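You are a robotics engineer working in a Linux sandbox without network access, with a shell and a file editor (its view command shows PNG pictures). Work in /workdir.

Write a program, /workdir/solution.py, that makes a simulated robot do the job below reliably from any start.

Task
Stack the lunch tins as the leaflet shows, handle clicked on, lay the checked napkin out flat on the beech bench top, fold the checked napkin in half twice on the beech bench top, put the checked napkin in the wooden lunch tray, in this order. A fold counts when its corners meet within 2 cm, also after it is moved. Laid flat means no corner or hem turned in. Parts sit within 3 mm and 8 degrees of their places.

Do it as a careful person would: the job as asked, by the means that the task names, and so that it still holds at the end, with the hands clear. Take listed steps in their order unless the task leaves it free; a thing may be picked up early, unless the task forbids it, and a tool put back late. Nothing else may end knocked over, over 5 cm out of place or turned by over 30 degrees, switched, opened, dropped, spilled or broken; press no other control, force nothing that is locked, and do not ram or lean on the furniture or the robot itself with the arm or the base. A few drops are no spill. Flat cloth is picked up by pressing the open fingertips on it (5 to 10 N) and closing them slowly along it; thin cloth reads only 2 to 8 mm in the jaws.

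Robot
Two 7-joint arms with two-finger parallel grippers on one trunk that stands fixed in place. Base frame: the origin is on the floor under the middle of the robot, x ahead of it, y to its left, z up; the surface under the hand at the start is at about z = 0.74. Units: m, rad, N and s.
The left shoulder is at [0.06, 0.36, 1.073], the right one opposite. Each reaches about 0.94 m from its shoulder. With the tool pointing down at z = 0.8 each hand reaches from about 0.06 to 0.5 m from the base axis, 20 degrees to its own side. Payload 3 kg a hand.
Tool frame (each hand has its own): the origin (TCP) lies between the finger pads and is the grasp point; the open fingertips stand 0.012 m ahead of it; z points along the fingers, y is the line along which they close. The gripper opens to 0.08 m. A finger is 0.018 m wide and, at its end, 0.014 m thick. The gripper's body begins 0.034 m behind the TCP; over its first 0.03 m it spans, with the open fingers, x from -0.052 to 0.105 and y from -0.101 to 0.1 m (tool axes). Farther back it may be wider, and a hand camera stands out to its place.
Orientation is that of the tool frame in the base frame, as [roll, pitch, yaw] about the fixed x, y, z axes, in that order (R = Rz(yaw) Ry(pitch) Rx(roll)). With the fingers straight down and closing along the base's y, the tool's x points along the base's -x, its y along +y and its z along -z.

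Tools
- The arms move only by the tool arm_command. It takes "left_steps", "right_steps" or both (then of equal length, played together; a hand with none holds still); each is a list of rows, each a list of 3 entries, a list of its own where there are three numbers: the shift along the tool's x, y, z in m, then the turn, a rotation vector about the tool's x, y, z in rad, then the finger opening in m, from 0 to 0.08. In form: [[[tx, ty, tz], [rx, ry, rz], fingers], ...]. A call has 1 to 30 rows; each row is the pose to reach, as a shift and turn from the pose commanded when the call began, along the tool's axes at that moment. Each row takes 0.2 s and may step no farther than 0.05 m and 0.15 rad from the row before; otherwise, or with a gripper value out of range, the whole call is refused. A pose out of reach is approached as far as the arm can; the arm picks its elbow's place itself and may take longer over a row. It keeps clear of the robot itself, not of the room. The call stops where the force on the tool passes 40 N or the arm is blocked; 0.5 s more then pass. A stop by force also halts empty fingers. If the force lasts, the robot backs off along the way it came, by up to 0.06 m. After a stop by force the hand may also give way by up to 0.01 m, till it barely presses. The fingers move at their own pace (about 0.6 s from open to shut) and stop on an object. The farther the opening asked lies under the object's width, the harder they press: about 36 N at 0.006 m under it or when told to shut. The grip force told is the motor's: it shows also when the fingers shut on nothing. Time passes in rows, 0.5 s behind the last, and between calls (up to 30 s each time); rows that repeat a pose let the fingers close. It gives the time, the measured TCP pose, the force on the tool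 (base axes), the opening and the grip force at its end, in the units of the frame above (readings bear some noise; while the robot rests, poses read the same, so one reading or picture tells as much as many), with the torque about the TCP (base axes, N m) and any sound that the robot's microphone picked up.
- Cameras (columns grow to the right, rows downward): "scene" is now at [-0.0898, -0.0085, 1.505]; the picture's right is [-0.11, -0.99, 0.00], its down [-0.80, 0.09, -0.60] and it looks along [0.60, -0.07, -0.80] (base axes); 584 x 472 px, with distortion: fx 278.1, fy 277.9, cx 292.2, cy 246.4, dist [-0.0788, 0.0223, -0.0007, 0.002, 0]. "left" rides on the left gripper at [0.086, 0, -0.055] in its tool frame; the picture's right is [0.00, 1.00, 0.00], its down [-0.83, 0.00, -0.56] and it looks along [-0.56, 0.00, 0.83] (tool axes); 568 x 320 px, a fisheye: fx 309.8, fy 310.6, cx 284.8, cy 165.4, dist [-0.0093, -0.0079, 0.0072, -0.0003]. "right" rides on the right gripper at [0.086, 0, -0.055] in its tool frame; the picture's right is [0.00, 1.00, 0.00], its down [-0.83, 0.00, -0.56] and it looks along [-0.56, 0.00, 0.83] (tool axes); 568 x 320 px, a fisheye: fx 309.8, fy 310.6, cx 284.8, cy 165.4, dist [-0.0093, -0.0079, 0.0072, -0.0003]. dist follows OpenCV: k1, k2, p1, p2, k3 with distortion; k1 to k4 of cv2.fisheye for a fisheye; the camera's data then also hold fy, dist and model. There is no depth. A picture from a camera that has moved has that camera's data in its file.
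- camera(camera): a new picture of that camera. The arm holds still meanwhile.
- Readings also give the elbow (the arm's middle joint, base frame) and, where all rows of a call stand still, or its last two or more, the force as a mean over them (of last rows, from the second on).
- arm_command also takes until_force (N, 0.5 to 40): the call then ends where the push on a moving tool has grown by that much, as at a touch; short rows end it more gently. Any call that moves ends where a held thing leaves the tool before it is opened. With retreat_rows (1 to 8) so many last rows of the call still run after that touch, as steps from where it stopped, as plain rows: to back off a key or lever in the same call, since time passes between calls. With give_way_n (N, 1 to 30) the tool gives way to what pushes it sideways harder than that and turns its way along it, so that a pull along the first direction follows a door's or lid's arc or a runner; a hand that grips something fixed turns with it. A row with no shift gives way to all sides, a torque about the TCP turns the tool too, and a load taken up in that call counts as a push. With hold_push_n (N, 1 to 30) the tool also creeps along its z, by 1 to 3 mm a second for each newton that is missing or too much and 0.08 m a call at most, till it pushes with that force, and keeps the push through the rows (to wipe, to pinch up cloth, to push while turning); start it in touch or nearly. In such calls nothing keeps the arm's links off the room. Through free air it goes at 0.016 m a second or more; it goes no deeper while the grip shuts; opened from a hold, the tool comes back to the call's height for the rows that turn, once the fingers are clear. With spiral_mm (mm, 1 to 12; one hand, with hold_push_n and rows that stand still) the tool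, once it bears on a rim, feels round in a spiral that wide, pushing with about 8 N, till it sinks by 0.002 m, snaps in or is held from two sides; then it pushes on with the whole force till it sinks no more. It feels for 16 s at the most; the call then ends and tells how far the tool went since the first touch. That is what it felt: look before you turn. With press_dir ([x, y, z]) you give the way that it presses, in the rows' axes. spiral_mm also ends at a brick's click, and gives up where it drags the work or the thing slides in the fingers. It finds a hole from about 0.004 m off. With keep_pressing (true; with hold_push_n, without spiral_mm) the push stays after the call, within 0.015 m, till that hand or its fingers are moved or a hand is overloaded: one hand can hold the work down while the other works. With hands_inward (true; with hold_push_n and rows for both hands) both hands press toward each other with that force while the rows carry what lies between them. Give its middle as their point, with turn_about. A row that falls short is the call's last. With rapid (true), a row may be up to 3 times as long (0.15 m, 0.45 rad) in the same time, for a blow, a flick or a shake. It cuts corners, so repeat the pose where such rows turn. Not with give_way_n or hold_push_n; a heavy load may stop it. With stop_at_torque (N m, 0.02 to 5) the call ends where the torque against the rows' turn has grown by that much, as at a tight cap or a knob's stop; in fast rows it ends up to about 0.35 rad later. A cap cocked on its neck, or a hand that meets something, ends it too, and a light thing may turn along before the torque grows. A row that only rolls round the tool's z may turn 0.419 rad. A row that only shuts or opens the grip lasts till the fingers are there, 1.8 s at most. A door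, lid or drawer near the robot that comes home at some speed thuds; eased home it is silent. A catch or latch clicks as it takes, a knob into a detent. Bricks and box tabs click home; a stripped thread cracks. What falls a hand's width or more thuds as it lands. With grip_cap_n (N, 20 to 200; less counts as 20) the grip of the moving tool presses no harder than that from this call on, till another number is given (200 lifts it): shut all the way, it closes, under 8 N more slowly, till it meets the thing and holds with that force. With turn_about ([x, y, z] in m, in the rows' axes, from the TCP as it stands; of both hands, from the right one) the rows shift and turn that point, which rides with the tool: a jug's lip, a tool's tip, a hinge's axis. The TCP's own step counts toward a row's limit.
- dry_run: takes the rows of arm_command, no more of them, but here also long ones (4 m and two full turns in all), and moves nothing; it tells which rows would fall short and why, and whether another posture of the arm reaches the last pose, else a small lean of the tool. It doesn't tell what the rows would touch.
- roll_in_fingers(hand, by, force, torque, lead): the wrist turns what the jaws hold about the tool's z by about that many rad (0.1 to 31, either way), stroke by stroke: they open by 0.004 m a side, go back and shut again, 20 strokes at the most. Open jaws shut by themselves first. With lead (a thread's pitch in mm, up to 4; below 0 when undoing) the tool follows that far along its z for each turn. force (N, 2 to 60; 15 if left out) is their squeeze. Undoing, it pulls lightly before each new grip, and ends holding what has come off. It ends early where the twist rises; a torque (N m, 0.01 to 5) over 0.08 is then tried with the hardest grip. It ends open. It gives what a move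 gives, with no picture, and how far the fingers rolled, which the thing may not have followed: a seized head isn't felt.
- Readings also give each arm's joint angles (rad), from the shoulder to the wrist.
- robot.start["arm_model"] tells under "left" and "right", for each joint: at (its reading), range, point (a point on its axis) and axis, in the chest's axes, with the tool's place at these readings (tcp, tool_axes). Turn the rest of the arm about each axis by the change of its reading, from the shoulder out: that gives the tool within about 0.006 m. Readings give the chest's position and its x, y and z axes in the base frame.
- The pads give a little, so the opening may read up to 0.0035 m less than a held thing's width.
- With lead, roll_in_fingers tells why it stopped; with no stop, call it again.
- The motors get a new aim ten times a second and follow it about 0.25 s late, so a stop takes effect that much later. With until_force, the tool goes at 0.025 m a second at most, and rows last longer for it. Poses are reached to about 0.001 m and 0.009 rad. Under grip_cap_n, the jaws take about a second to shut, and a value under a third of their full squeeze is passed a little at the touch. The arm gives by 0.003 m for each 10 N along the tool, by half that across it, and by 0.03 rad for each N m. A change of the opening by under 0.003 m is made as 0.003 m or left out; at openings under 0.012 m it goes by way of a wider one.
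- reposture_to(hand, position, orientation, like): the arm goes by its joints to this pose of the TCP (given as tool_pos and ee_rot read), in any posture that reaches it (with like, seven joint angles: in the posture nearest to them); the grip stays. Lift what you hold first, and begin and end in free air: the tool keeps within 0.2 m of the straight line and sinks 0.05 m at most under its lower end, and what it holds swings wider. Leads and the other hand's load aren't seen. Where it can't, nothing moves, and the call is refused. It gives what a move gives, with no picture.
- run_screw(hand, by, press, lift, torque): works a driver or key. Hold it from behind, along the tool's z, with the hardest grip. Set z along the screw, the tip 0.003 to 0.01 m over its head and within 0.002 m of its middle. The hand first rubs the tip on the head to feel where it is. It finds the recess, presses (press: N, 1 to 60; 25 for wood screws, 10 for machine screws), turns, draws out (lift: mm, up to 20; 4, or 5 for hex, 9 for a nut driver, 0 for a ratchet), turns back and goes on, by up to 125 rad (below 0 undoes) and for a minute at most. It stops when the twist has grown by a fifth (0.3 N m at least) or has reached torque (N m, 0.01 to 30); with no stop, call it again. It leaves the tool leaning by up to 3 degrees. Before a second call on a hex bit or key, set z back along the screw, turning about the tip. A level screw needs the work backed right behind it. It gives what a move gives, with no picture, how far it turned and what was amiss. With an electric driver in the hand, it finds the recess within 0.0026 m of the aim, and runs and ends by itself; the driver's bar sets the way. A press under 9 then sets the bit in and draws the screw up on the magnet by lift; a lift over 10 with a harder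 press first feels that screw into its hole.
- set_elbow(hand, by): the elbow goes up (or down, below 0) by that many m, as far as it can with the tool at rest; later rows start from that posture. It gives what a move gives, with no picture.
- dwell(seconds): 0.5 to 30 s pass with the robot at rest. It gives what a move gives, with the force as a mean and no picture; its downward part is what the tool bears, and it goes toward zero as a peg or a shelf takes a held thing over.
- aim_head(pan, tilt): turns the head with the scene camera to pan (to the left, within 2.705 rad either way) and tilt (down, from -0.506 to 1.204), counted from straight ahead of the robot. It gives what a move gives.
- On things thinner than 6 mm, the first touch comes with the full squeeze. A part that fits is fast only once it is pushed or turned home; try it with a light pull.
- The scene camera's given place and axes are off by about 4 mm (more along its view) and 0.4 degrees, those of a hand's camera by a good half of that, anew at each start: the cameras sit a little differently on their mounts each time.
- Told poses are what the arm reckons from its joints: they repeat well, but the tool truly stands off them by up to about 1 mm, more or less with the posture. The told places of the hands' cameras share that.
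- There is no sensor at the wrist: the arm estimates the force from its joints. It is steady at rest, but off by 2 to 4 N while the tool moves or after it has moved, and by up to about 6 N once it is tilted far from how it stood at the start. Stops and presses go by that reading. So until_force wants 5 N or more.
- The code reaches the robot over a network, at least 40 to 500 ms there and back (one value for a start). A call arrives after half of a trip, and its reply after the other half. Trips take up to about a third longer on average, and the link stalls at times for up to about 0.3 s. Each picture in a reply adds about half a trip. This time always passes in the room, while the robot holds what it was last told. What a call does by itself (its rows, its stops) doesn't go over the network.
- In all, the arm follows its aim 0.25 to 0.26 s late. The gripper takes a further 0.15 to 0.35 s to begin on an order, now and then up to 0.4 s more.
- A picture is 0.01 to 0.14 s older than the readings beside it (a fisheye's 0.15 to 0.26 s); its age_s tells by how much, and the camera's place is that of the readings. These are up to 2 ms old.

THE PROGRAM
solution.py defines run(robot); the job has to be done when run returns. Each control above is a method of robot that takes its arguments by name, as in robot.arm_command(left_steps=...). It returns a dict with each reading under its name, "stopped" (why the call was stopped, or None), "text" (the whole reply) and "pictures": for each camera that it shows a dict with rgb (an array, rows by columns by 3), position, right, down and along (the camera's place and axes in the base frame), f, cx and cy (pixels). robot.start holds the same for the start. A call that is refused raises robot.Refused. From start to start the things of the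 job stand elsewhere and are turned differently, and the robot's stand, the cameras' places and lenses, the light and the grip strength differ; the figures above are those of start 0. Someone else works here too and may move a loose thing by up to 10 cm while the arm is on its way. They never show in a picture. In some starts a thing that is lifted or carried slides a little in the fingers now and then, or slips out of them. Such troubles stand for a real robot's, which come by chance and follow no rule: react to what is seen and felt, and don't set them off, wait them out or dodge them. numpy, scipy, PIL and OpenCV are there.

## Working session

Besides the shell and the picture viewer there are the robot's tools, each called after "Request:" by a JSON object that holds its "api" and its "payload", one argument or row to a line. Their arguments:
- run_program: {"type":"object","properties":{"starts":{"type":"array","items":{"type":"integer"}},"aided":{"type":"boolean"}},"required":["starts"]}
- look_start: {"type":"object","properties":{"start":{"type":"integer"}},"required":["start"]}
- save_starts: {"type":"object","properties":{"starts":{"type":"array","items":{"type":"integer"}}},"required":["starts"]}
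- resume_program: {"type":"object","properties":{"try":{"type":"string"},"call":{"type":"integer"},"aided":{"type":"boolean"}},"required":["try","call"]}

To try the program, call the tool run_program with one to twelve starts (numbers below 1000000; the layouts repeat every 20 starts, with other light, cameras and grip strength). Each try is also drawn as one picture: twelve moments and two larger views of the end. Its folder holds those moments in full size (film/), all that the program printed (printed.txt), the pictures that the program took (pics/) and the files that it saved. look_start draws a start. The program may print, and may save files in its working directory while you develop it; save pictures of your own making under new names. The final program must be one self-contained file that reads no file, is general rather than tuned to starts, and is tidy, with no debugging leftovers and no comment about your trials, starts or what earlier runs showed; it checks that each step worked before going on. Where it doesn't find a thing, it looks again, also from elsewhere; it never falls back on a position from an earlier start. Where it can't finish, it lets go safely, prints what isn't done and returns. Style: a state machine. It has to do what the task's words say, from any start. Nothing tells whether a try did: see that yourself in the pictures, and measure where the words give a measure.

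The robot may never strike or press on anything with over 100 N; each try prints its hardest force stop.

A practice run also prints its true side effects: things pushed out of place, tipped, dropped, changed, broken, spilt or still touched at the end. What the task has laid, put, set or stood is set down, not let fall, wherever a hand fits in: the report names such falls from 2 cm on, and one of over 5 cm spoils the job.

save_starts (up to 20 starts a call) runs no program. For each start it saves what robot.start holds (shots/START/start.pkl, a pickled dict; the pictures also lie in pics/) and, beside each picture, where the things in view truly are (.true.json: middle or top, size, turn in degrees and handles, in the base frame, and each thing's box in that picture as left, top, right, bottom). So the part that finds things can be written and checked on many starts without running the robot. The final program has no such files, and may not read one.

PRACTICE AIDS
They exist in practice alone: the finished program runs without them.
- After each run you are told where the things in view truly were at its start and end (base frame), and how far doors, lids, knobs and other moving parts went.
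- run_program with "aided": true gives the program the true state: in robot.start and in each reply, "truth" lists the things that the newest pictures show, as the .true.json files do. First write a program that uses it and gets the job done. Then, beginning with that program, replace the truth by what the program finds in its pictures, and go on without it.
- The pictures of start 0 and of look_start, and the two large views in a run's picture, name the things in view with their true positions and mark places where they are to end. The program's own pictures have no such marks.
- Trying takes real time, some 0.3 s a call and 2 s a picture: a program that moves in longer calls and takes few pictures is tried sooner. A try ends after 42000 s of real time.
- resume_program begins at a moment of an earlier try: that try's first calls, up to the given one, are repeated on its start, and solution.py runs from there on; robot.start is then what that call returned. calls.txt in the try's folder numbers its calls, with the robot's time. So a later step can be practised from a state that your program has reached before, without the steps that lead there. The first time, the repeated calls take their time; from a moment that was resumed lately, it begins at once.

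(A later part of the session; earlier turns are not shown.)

```bash
cd /workdir/dev; wc -l p[0-9]*.py; cat p7_napkin.py
```

```text
   277 p1_core.py
   135 p2_arms.py
   124 p3_room.py
   220 p4_partsee.py
   330 p5_tins.py
   179 p6_clothsee.py
   619 p7_napkin.py
    73 p8_tray.py
   117 p9_job.py
  2074 total


# ---------------------------------------------------------------- handling the napkin

ONE_LAYER = 0.0012
TWO_LAYERS = 0.00235
WAD = 0.0034
CLOSE_PITCH = 0.2
CLOSE_SPAN = 0.143
HALF = NAPKIN / 2
GATHER = 0.033
PACKET_GATHER = 0.022
PACKET_ROLL = 0.0022
RIDGE_OPENING = 0.045
RIDGE_SPAN = NAPKIN - 0.056
HUMP_DRAG = 0.075


@dataclass(frozen=True)
class Lay:
    """A way to lay down cloth that hangs from both hands; side tells which way across their line they draw it."""
    middle: np.ndarray
    angle: float
    side: int
    span: float
    length: float
    pitch: float = 0.0
    extra: float = 0.11
    drop: float = 0.004
    floor: float = BENCH_Z
    twists: tuple = (0.0, 0.0)
    sag: float = 0.0

    @property
    def way(self):
        return across(heading(self.angle)) * self.side

    @property
    def end(self):
        return self.middle + self.way * (self.length - GATHER) / 2

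    def path(self):
        """How far behind its last place and how high the held edge is; the lower edge meets the bench at a shallow angle."""
        return ((self.length + self.extra, self.length + 0.01), (self.length - 0.025, self.length - 0.02),
                (0.035, 0.022 + self.drop), (0, self.drop))

    def stations(self):
        """Poses of the hands from where the cloth hangs free to where it lies; sag is how much longer it hangs on the right."""
        stations = []
        for back, up in self.path():
            poses = pair(self.end - self.way * back, self.angle, self.span, self.floor + FINGERTIP + up, 0.0, self.pitch, self.twists)
            poses["right"] = poses["right"].shifted(z=self.sag * (back > 0.1))
            most = min(0.08 + 2.5 * up, 2.5 * self.span, 0.6)
            stations.append({hand: pose.within_reach(hand, most, heading(self.angle)) for hand, pose in poses.items()})
        return stations

    def footprint(self, width):
        return rectangle(self.middle - self.way * self.extra / 3, self.angle, width, self.length + GATHER + self.extra / 1.5)

    def corners(self, width, way):
        """The left and right corner of the laid cloth's edge that faces a way."""
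        return edge_toward(rectangle(self.middle, self.angle, width, self.length + GATHER)[::6], way)


def edge_toward(quad, way):
    """The left and right corner of a four-sided figure's edge that faces a way."""
    ends = sorted(np.argsort(quad @ way)[2:], key=lambda k: -quad[k, 1])
    return [Corner(quad[k], unit(unit(quad[k - 1] - quad[k]) + unit(quad[k - 3] - quad[k])), np.pi / 2, 0) for k in ends]


class Napkin:
    """Lays the napkin out, folds it and puts it in the tray."""

    def __init__(self, arms, room):
        self.arms, self.room = arms, room
        board_edge = room.board.rim()[:, 1].min()
        self.site = vec(max(0.565, room.near + 0.24), min(board_edge - 0.25, room.right + 0.52))
        self.last_seen = self.site
        self.rest = Pose(vec(0.45, self.site[1] + 0.45, 1.1), -0.5)
        self.trail_start = vec(max(0.42, room.near + 0.11), self.site[1] + 0.17)
        self.trail_way = unit(self.site + (0.08, -0.33) - self.trail_start)
        self.quad = self.strip = self.packet = self.open_side = self.open_corner = None
        self.rounds = 0
        self.berth = self.plan_berth()

    # ------------------------------------------------------------ looking

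    def glance(self, hand, at, half, cell=0.0012):
        return Cloth(Plan(self.arms.look(hand), at, half, self.room.level(at) + 0.002, cell))

    def look(self, at=None, distance=0.58):
        """The whole napkin from above; if it is cut off or missing, from other places too."""
        places = [self.last_seen if at is None else at, self.site, self.room.tray.centre, self.site + (-0.15, 0.15),
                  self.site + (0.15, 0.0)]
        cloth = None
        for attempt in range(7):
            place = places.pop(0)
            views = (viewpoint(vec(place + (0.04 * distance, 0), BENCH_Z), distance, 0.0, slant)
                     for slant in (0.1, 0.2, 0.0, 0.3, 0.4, -0.1, 0.5))
            view, _ = best(views, lambda pose: pose.reach("right"), 0.01)
            self.arms.travel({"right": view, "left": self.rest}, self.room, leeway=0.2)
            for hand in HANDS:
                self.arms.unwind(hand)
            cloth = self.glance("right", place, 0.55 * distance, distance / 400)
            if cloth.area and (not cloth.cut.any() or attempt >= 2):
                self.last_seen = cloth.middle
                return cloth
            if cloth.area:
                places.insert(0, cloth.middle + (0.02 * attempt, 0))
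            distance = min(distance * 1.25, 0.62)
            if not places:
                break
        raise Trouble("the napkin is not to be seen")

    def close_look(self, hand, corner):
        """A corner as the hand that hovers over it sees it, and the cloth round it."""
        cloth = self.glance(hand, corner.tip, 0.12, 0.0008)
        near = [k for k in cloth.corners if dist(k.tip, corner.tip) < 0.03]
        return min(near, key=lambda k: dist(k.tip, corner.tip), default=corner), cloth

    # ------------------------------------------------------------ taking and laying

    def holds(self, hand, least=ONE_LAYER):
        return self.arms.pose[hand].opening == 0 and least < self.arms.width(hand) < 0.03

    def press(self, grips, inward=None, force=8):
        """Set the open fingertips on the cloth and shut them; with inward, in small steps while the inner finger stays put."""
        arms = self.arms
        arms.follow({hand: [grip.shifted(z=0.011), grip] for hand, grip in grips.items()}, ease=3)
        rows = {hand: [grip] * 5 + [grip.but(opening=0.0)] for hand, grip in grips.items()}
        if inward is not None:
            wide = next(iter(grips.values())).opening
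            openings = wide * vec(0.8, 0.6, 0.4, 0.2, np.zeros(5))
            rows = {hand: [grip] * 4 + [grip.but(opening=opening).shifted(*inward * (wide - max(before, 0.003)) / 2)
                                        for opening, before in zip(openings, (wide, *openings))] for hand, grip in grips.items()}
        arms.play(rows, hold_push_n=force, grip_cap_n=25)
        if max(arms.width(hand) for hand in grips) > 0.006:
            arms.play({hand: [arms.pose[hand].but(opening=0.0)] * 3 for hand in grips}, hold_push_n=force)

    def hover(self, grips):
        """Bring the open hands just over their grips; gives these at the height from which to press.

        Near its shoulder an arm is stiff, so it has to be in touch already.
        """
        def clearance(hand, grip):
            return np.interp(dist(grip.point[:2], SHOULDER[hand][:2]), (0.36, 0.46), (-0.0003, 0.0015)) + 0.009 * np.hypot(*grip.lean)

        grips = {hand: grip.at_height(self.room.level(grip.point[:2]) + FINGERTIP + clearance(hand, grip)) for hand, grip in grips.items()}
        self.arms.travel({hand: grip.shifted(z=0.085) for hand, grip in grips.items()}, self.room)
        self.arms.follow({hand: [grip.shifted(z=0.03)] for hand, grip in grips.items()})
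        return grips

    def lift_off(self, hands):
        """Lift the shut hands a little; tells whether they all hold cloth."""
        arms = self.arms
        arms.play(arms.rows({hand: [arms.pose[hand].but(opening=0.0).shifted(z=z) for z in (0.015, 0.04)] for hand in hands}, 0.13))
        return all(self.holds(hand) for hand in hands)

    def pinch(self, grips, inward=None, force=8):
        """Take cloth off the bench and lift it a little; across a long edge, one hand shuts after the other."""
        grips = self.hover(grips)
        if inward is not None and len(grips) == 2 and self.span() > HALF:
            self.press({"right": grips["right"]}, inward, force)
            slack = unit(grips["left"].point - grips["right"].point)[:2] * 0.004
            self.arms.play({"right": [self.arms.pose["right"].but(opening=0.0).shifted(*slack, 0.007)]})
            self.press({"left": grips["left"]}, inward, force)
        else:
            self.press(grips, inward, force)
        return self.lift_off(list(grips))

    def hem_grip(self, hand, spot, inward, yaw, gather=GATHER, thickness=0.0012):
        """A grip across an edge: one finger just outside it on the bench, the other on the cloth."""
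        opening = gather + 0.011
        roll = -thickness / (opening + 0.009) * across(inward)
        return Pose(vec(spot + inward * (gather - opening / 2), self.room.level(spot) + FINGERTIP),
                    nearest_angle(yaw, -SIDE[hand] * 1.2, 2 * np.pi), opening, roll)

    def tip_grip(self, hand, corner, side, upper=False):
        """A grip across one hem of a corner and the way it closes; for the upper layer alone, a leaned one beside it."""
        hem = corner.hem(side)
        inward = -side * across(hem)
        grip = self.hem_grip(hand, corner.tip + hem * 0.016, inward, bearing(hem))
        if upper:
            return Pose(grip.point + vec(hem * 0.006 + inward * 0.023, 0), grip.yaw, 0.036).pitched(CLOSE_PITCH), None
        return grip, inward

    def take_one_layer(self, hand, grip, inward):
        if self.pinch({hand: grip}, inward) and not self.holds(hand, WAD if inward is None else TWO_LAYERS):
            return True
        self.put_back([hand])
        return False

    def edge_grips(self, left, right, cloths=None, deeper=0.0):
        """Grips of both hands across the edge between two corners, the way they close, and the side the edge faces."""
        edge, length = unit(right.tip - left.tip), dist(right.tip, left.tip)
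        side = np.sign(across(edge) @ (left.inward + right.inward))
        inward = across(edge) * side
        span, pitch, *fold = (length - 0.032, 0.0) if length > 0.25 else (CLOSE_SPAN, CLOSE_PITCH, PACKET_GATHER + deeper, PACKET_ROLL)
        grips = {}
        for hand, pose in pair((left.tip + right.tip) / 2, bearing(-edge), span, 0).items():
            spot = cloths[hand].edge_at(pose.point[:2], inward) if cloths else None
            grips[hand] = self.hem_grip(hand, pose.point[:2] if spot is None else spot, inward, pose.yaw, *fold).pitched(pitch)
        return grips, inward, side

    def take_edge(self, left, right, least=ONE_LAYER, deeper=0.0):
        """Both hands take an edge after a close look at its ends; gives the side it faces, or 0 if they missed."""
        grips = self.edge_grips(left, right)[0]
        apart = 0.05 * (dist(left.tip, right.tip) < 0.25)
        self.arms.travel({hand: grip.shifted(*-apart * heading(grip.yaw), 0.12) for hand, grip in grips.items()}, self.room)
        corners, cloths = zip(self.close_look("left", left), self.close_look("right", right))
        grips, inward, side = self.edge_grips(*corners, dict(zip(HANDS, cloths)), deeper)
        if self.pinch(grips, inward) and all(self.holds(hand, least) for hand in HANDS):
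            return side
        self.put_back(HANDS)
        return 0

    def corner_grip(self, hand, corner, depth, opening):
        spot = corner.tip + corner.inward * depth
        return Pose(vec(spot, self.room.level(spot) + FINGERTIP), easy_yaw(hand, bearing(corner.inward)), opening)

    def release(self, hands, outward=(0.0, 0.0)):
        """Open the hands, with the inner fingers staying put, and lift them."""
        arms = self.arms
        start = {hand: arms.pose[hand] for hand in hands}
        arms.play({hand: [pose.but(opening=0.034).shifted(*np.multiply(outward, by)) for by in (0, 0.008, 0.015)]
                   for hand, pose in start.items()})
        arms.follow({hand: [arms.pose[hand].shifted(z=z) for z in (0.03, 0.09)] for hand in hands}, leeway=0.2)

    def put_back(self, hands):
        """Set down what was only just lifted."""
        self.arms.follow({hand: [self.arms.pose[hand].shifted(z=-0.025)] for hand in hands}, ease=2)
        self.release(hands)

    def let_go(self):
        """After trouble: lower what is still held onto the free bench and open the hands."""
        arms = self.arms
        arms.pose = {hand: arms.measured(hand) for hand in HANDS}
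        holding = [hand for hand in HANDS if self.holds(hand)]
        for hand in HANDS:
            if hand not in holding:
                pose = arms.pose[hand].but(opening=0.04)
                aside = Pose(vec(0.45, self.site[1] + 0.45 * SIDE[hand], 1.1), -0.5 * SIDE[hand])
                arms.go(hand, pose, pose.at_height(max(pose.point[2], 1.0)), aside, leeway=1)
        if holding:
            shift = self.site - np.mean([arms.pose[hand].point[:2] for hand in holding], 0)
            high = {hand: arms.pose[hand].at_height(max(arms.pose[hand].point[2], 1.0)) for hand in holding}
            low = {hand: pose.shifted(*shift) for hand, pose in high.items()}
            arms.follow({hand: [high[hand], low[hand], low[hand].at_height(0.8)] for hand in holding}, leeway=1)
            self.release(holding)
        self.last_seen = self.site

    def ease(self, lay):
        stations = lay.stations()
        between = [{hand: stations[1][hand].toward(stations[2][hand], share) for hand in HANDS} for share in (0.3, 0.6, 0.85)]
        return min(self.room.ease(poses) for poses in stations + between) + 0.005

    def plan_lay(self, wishes, width, leeway=0.3, step=0.02, then=lambda lay: 1):
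        """The lay nearest to a wished one that suits both arms and what follows, with the cloth on the free bench."""
        def margin(lay):
            gap = self.room.floor_gap(lay.footprint(width))
            for test in (then, self.ease):
                gap = gap - 0.02 if gap < -0.02 else min(gap, test(lay))
            return gap

        changes = product(np.arange(-4, 5) * step, np.arange(-4, 5) * step, np.arange(-2, 3) * leeway / 2)
        changes = sorted(changes, key=lambda c: np.hypot(c[0], c[1]) + 0.15 * abs(c[2]))
        lay, ease = best((replace(wish, middle=wish.middle + (x, y), angle=wish.angle + twist)
                          for x, y, twist in changes for wish in wishes), margin)
        log('  plan', lay.middle, np.degrees(lay.angle), lay.side, ease)
        return lay

    def hoist(self, lay):
        """Lift the cloth in both hands till it hangs, and bring it to where the lay begins."""
        arms = self.arms
        first = lay.stations()[0]
        left, right = (arms.pose[hand].point for hand in HANDS)
        middle, span = (left + right) / 2, dist(left, right)
        angle = nearest_angle(bearing(left - right), np.pi / 2, 2 * np.pi)
        twists = vec(arms.pose["left"].yaw + np.pi, arms.pose["right"].yaw) - angle
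        goal = (first["left"].point + first["right"].point) / 2
        top = max(goal[2] + 0.04, middle[2])
        route = [{hand: arms.pose[hand].at_height(middle[2] + min(0.14, top - middle[2])) for hand in HANDS}]
        for share in (0.25, 0.5, 0.75, 0.97):
            z, line = min(top, route[0]["left"].point[2] + 0.5 * share), angle + (lay.angle - angle) * share
< truncated lines 296-367 >
...l_way, self.arms.pose["right"]
        near = self.trail_start + way * 0.14
        view = viewpoint(vec(near, BENCH_Z), 0.34, bearing(way), 0.45).within_reach("left")
        for attempt in range(3):
            self.arms.travel({"left": view}, self.room, leeway=0.1)
            cloth = self.glance("left", near, 0.24)
            if not len(cloth.outline):
                break
            tip = cloth.outline[np.argmin(cloth.outline @ way)]
            ends = [k for k in cloth.corners if (k.tip - tip) @ way < 0.025 and k.inward @ way > 0.5]
            end = max(ends, key=lambda k: k.grade, default=Corner(tip, way, np.pi / 2, 0))
            scoop = self.corner_grip("left", end, 0.03 + 0.003 * attempt, 0.065)
            grips = [(*self.tip_grip("left", end, side), side * np.pi / 4)
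                     for side in cloth.sides(end) if end.grade > 0.5 and not attempt] + [(scoop, None, 0.0)]
            (grip, inward, twist), ease = best(grips, lambda entry: self.room.ease({"left": entry[0], "right": held}), 0)
            log('  span', dist(scoop.point, held.point), end.grade, twist)
            if dist(scoop.point, held.point) < least or ease < -0.01:
                break
            if self.pinch({"left": grip}, inward):
                return twist
            self.release(["left"])
        return None

    def take_diagonal(self, cloth):
        """Get opposite corners into the hands; gives the twists of both."""
        corners = sorted(cloth.corners, key=lambda k: 1.5 * k.tip[1] - k.grade if self.open_corner is None else -k.tip @ self.open_corner)
        for least in (0.355, 0.355, 0.345, 0.3):
            twist = self.take_first_corner(corners)
            self.draw_out(twist)
            left_twist = self.take_far_end(least)
            if left_twist is not None:
                return left_twist, twist
            corners = self.leave_on_trail(twist)
        raise Trouble("no opposite corners were caught")

    def take_apex(self, lay, doubled):
        """The left hand takes the upper point of the triangle; gives the side to which its hem faces."""
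        near = lay.middle - lay.way * 0.1
        held = self.arms.pose["right"]
        view = viewpoint(vec(near, BENCH_Z), 0.3, bearing(held.point[:2] - near), 0.55).within_reach("left")
        for upper in (doubled, not doubled) * 2:
            self.arms.travel({"left": view}, self.room, leeway=0.1)
            corners = self.glance("left", near, 0.2).corners
            if not corners:
                break
            apex = max(corners, key=lambda k: 0.05 * k.grade - k.tip @ lay.way)
            side = max((-1, 1), key=lambda s: apex.hem(s) @ (held.point[:2] - apex.tip))
            grip, inward = self.tip_grip("left", apex, side, upper)
            grip, ease = best([grip, grip.pitched(0.1 if upper else CLOSE_PITCH)],
                              lambda g: self.room.ease({"left": g, "right": held}))
            if ease < -0.01:
                break
            if self.take_one_layer("left", grip, inward):
                return -side
        raise Trouble("no second corner was caught")

    def open_up(self, cloth):
        """From a heap by way of a triangle to two neighbouring corners."""
        twists = self.take_diagonal(cloth)
        span = min(self.span() + 0.01, 0.435)
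        wish = Lay(self.site + (0.006, 0), np.radians(80), -1, span, 0.245, CLOSE_PITCH, 0.04, 0.031, twists=twists)
        lay = self.plan_lay([wish], span - 0.05, 0.1)
        self.lay(lay, ["left"])
        side = self.take_apex(lay, abs(cloth.area / NAPKIN ** 2 - 0.5) < 0.08)
        self.spread(side, 0.31, twists[1] - side * np.pi / 4 if twists[1] else 0.0, 0.017)

    def lay_again(self, cloth):
        """Lay the napkin anew from its neatest hem; tells whether one was within reach."""
        def margin(ends):
            grips = self.edge_grips(*ends)[0]
            left, right = (grips[hand].point[:2] for hand in HANDS)
            return min(self.room.ease(grips), left[1] - right[1] + 0.1, self.room.floor_gap(np.array([left, right])) - 0.02)

        for hem in cloth.hems():
            ends, ease = best((hem, hem[::-1]), margin, 1)
            if ease > -0.008:
                side = self.take_edge(*ends)
                if side:
                    self.spread(side, 0.316)
                return True
        return False

    def flatten(self):
        relays = 0
        self.rounds += 1
        for _ in range(9):
            cloth = self.look()
            quad = cloth.quad() if cloth.area > 0.95 * NAPKIN ** 2 else None
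            match, lack = (0, NAPKIN) if quad is None else cloth.flatness(quad)
            log('flat?', cloth.area / NAPKIN ** 2, match, lack, len(cloth.hems()))
            if match > 0.5 and lack < 0.014 + 0.0015 * relays:
                return cloth
            if cloth.area > 0.62 * NAPKIN ** 2 and relays < 4 and self.lay_again(cloth):
                relays += 1
            else:
                relays = 0
                self.open_up(cloth)
        raise Trouble("the napkin does not lie flat")

    # ------------------------------------------------------------ folding

    def on_border(self, cloth, grips):
        """The grips moved, after a close look, onto the nearest border between the checks, and what the hands see."""
        along = unit(grips["left"].point - grips["right"].point)[:2]
        way = across(along)
        self.arms.travel({hand: grip.shifted(*SIDE[hand] * along * 0.01, 0.1) for hand, grip in grips.items()}, self.room)
        spots = {hand: grip.point[:2] - SIDE[hand] * along * 0.025 for hand, grip in grips.items()}
        border = nearest_angle(0, np.angle(sum(np.exp(1j * cloth.phase(spot, way)) for spot in spots.values())))
        close = {hand: self.glance(hand, grips[hand].point[:2], 0.09, 0.0008) for hand in HANDS}
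        beyond = {hand: nearest_angle(close[hand].phase(spots[hand], way) - border, 0, 2 * np.pi) for hand in HANDS}
        log('  border', [(round(nearest_angle(cloth.phase(spots[h], way) - border, 0, 2 * np.pi) / np.pi * CHECK * 1000), round(beyond[h] / np.pi * CHECK * 1000)) for h in HANDS])
        return {hand: grips[hand].shifted(*-way * CHECK * beyond[hand] / np.pi) for hand in HANDS}, close

    def fold_once(self, cloth):
        """Pinch a ridge along the middle, lift it so that the halves hang together, and lay them down."""
        def ridge(quad):
            depths = np.array([0.03, NAPKIN - 0.03]) / NAPKIN
            a, b = (cloth.halfway(*(quad[:2] + (quad[:1:-1] - quad[:2]) * depth)) for depth in depths)
            a, b = (crossing((a, unit(b - a)), fit_line(hem)) for hem in (quad[:2], quad[2:]))
            return pair((a + b) / 2, nearest_angle(bearing(b - a), np.pi / 2), dist(a, b) - 0.05, BENCH_Z + FINGERTIP, RIDGE_OPENING)

        ridges = sorted((ridge(np.roll(cloth.quad(), k, 0)) for k in (0, 1)), key=lambda grips: -np.sin(grips["right"].yaw))
        self.strip = self.strip or self.plan_strip()
        if not self.pinch(self.on_border(cloth, best(ridges, self.room.ease, 0)[0])[0], force=10):
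            self.put_back(HANDS)
            raise Trouble("the napkin's middle was not caught")
        self.lay(self.strip)
        self.open_corner = -self.strip.way - (0, 0.3)
        return self.folded(NAPKIN, HALF, 0.002)

    def folded(self, length, width, leeway=0.0):
        """The folded napkin from above; it has to be of that size, with its checks undisturbed and no layer standing out."""
        cloth = self.look(distance=0.22 + 0.75 * length)
        quad = cloth.quad()
        if quad is not None:
            if dist(quad[0], quad[1]) < dist(quad[1], quad[2]):
                quad = np.roll(quad, 1, 0)
            excess = np.linalg.norm(quad - np.roll(quad, -1, 0), axis=1) - (length, width, length, width)
            match, lack = cloth.flatness(quad, (round(length / CHECK), round(width / CHECK)))
            log('folded', np.int32(excess * 1000), cloth.area / (length * width), match, lack)
            leeway = max(leeway, min(0.0015 * (self.rounds - 1), 0.005))
            if max(abs(excess).max(), lack) < 0.0135 + leeway and match > 0.8 - 50 * leeway:
                self.quad = quad
                return cloth
        raise Trouble("the fold is not neat")

    @staticmethod
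    def crosswise(hem, to_spine):
        """Grips across the once folded napkin, from a point of its open edge."""
        angle = nearest_angle(bearing(to_spine), np.pi / 2)
        return pair(hem + to_spine * (0.018 + CLOSE_SPAN / 2), angle, CLOSE_SPAN, BENCH_Z + FINGERTIP, RIDGE_OPENING, CLOSE_PITCH)

    def plan_strip(self):
        """Where to lay the once folded napkin, so that both hands can take it across its middle and drag it."""
        def crosswise_ease(lay):
            dragged = rectangle(lay.middle + lay.way * HUMP_DRAG, lay.angle, NAPKIN - 0.04, HALF)
            return min(self.room.floor_gap(dragged), *(
                self.room.ease(self.crosswise(lay.middle + lay.way * (drag - HALF / 2), lay.way)) for drag in (0, HUMP_DRAG)))

        wishes = [Lay(self.site, np.radians(angle), side, RIDGE_SPAN, 0.155) for angle in (140, 40) for side in (1, -1)]
        return self.plan_lay(wishes, NAPKIN, 0.26, then=crosswise_ease)

    def plan_packet(self):
        """Where to lay the twice folded napkin, so that it can be taken by its last fold with the tray alongside."""
        later = replace(self.room, tray=self.berth)

        def beside_tray(lay):
            grips = self.edge_grips(*lay.corners(HALF, lay.way))[0]
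            return min(self.berth.gap(rectangle(lay.middle, lay.angle, HALF, HALF)).min() - 0.005, later.ease(grips))

        wish = Lay(self.site + (-0.02, 0.08), np.pi / 2, 1, CLOSE_SPAN, 0.143, CLOSE_PITCH)
        return self.plan_lay([wish], HALF, 0.5, 0.025, beside_tray)

    def span(self):
        return dist(*(self.arms.pose[hand].point for hand in HANDS))

    def lay_packet(self, lay, leeway=0.0):
        """Lay down the twice folded napkin that hangs by its last fold."""
        self.lay(lay)
        self.open_corner = self.open_side * heading(lay.angle) - lay.way
        self.part_hands()
        self.folded(HALF, HALF, leeway)

    def raise_hump(self, grips, hem_hand, to_spine):
        """Get both layers into the hand at the open edge, where a pinch alone would take the upper one only.

        That hand pushes up a small hump and hovers astride it. The other one pinches the fold and drags it away,
        which makes the hump grow in both layers till the jaws can shut on it.
        """
        arms = self.arms
        grips = self.hover(grips)
        arms.follow({hand: [grip.shifted(z=0.011), grip] for hand, grip in grips.items()}, ease=3)
        arms.play({hand: [grip] * 5 + [grip.but(opening=0.036)] * 8 if hand == hem_hand else [grip] * 8 + [grip.but(opening=0.0)] * 5
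                   for hand, grip in grips.items()}, hold_push_n=8, grip_cap_n=25)
        z = arms.measured(hem_hand).point[2]
        raised = {hand: arms.pose[hand].at_height(z + (0.004 if hand == hem_hand else 0.01)) for hand in HANDS}
        astride = {**raised, hem_hand: raised[hem_hand].but(opening=0.05)}
        arms.follow({hand: [raised[hand]] * 2 + [astride[hand]] * 2 + [astride[hand].shifted(*to_spine * HUMP_DRAG)]
                     for hand in HANDS}, speed=0.05)
        arms.play({hem_hand: [arms.pose[hem_hand].but(opening=0.0)]})
        log('  jaws', [round(arms.width(h) * 1000, 1) for h in HANDS], hem_hand)

    def take_strip(self, cloth):
        """Both hands take the once folded napkin by a ridge across its middle."""
        spine, hem = sorted((self.quad[:2], self.quad[:1:-1]), key=lambda edge: -edge.mean(0) @ self.strip.way)
        to_spine = across(unit(spine[1] - spine[0]))
        to_spine *= np.sign(to_spine @ self.strip.way)
        middle = crossing((cloth.halfway(*(0.8 * spine + 0.2 * hem)), to_spine), fit_line(hem))
        grips, close = self.on_border(cloth, self.crosswise(middle, to_spine))
        hem_hand = min(HANDS, key=lambda hand: grips[hand].point[:2] @ to_spine)
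        middle = grips[hem_hand].point[:2] - to_spine * 0.018
        edges = [close[hem_hand].edge_at(middle + across(to_spine) * aside, to_spine) for aside in (-0.03, 0, 0.03)]
        depth = np.mean([(edge - middle) @ to_spine for edge in edges if edge is not None] or [0.0])
        log('  hem', hem_hand, round(depth * 1000))
        self.raise_hump({hand: grip.shifted(*to_spine * depth) for hand, grip in grips.items()}, hem_hand, to_spine)
        self.open_side = SIDE[hem_hand]
        if not self.lift_off(HANDS) or self.arms.width(hem_hand) > 0.008:
            self.put_back(HANDS)
            raise Trouble("the napkin's middle was not caught")

    def fold_twice(self, cloth):
        """The same as the first fold, across the middle of the strip."""
        self.packet = self.packet or self.plan_packet()
        self.take_strip(cloth)
        self.lay_packet(self.packet)

    def part_hands(self):
        apart = unit(self.arms.pose["left"].point - self.arms.pose["right"].point)[:2] * 0.04
        raised = {hand: self.arms.pose[hand].shifted(z=0.1) for hand in HANDS}
        self.arms.follow({hand: [pose, pose.shifted(*SIDE[hand] * apart, 0.02)] for hand, pose in raised.items()}, leeway=0.2)

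    # ------------------------------------------------------------ into the tray

    @staticmethod
    def tray_lay(tray):
        """A lay that draws the napkin's lower end in over the rim."""
        return Lay(tray.centre + heading(tray.yaw) * 0.004, tray.yaw + np.pi / 2, 1, CLOSE_SPAN, 0.165, CLOSE_PITCH, 0.075,
                   floor=TRAY_FLOOR + 0.002)

    def plan_berth(self):
        """The place farthest to the right where both hands reach into the tray."""
        def margin(tray):
            gap = self.room.floor_gap(tray.rim(), tray=False) + 0.012
            return gap - 0.02 if gap < 0 else min(gap, self.ease(self.tray_lay(tray)))

        places = product(np.arange(-0.41, -0.2, 0.015), np.arange(0.405, 0.57, 0.015), (0.0, 0.2, 0.35))
        berth, ease = best((Square(vec(x, y), yaw, TRAY_HALF) for y, x, yaw in places), margin, 0.01)
        log('  berth', berth.centre, berth.yaw, ease)
        return berth

    def put_in_tray(self):
        self.last_seen = self.quad.mean(0)
        for deeper in (0.0, 0.006, 0.011, 0.011):
            self.folded(HALF, HALF, 0.006)
            if self.take_edge(*edge_toward(self.quad, self.packet.way), TWO_LAYERS, deeper):
                return self.lay_packet(self.tray_lay(self.room.tray), 0.003)
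            self.part_hands()
        raise Trouble("the folded napkin was not caught")

    def check_in_tray(self):
        self.last_seen = self.room.tray.centre
        self.folded(HALF, HALF, 0.01)
        if self.room.tray.gap(self.quad).max() > 0:
            raise Trouble("the napkin is not inside the tray")
```

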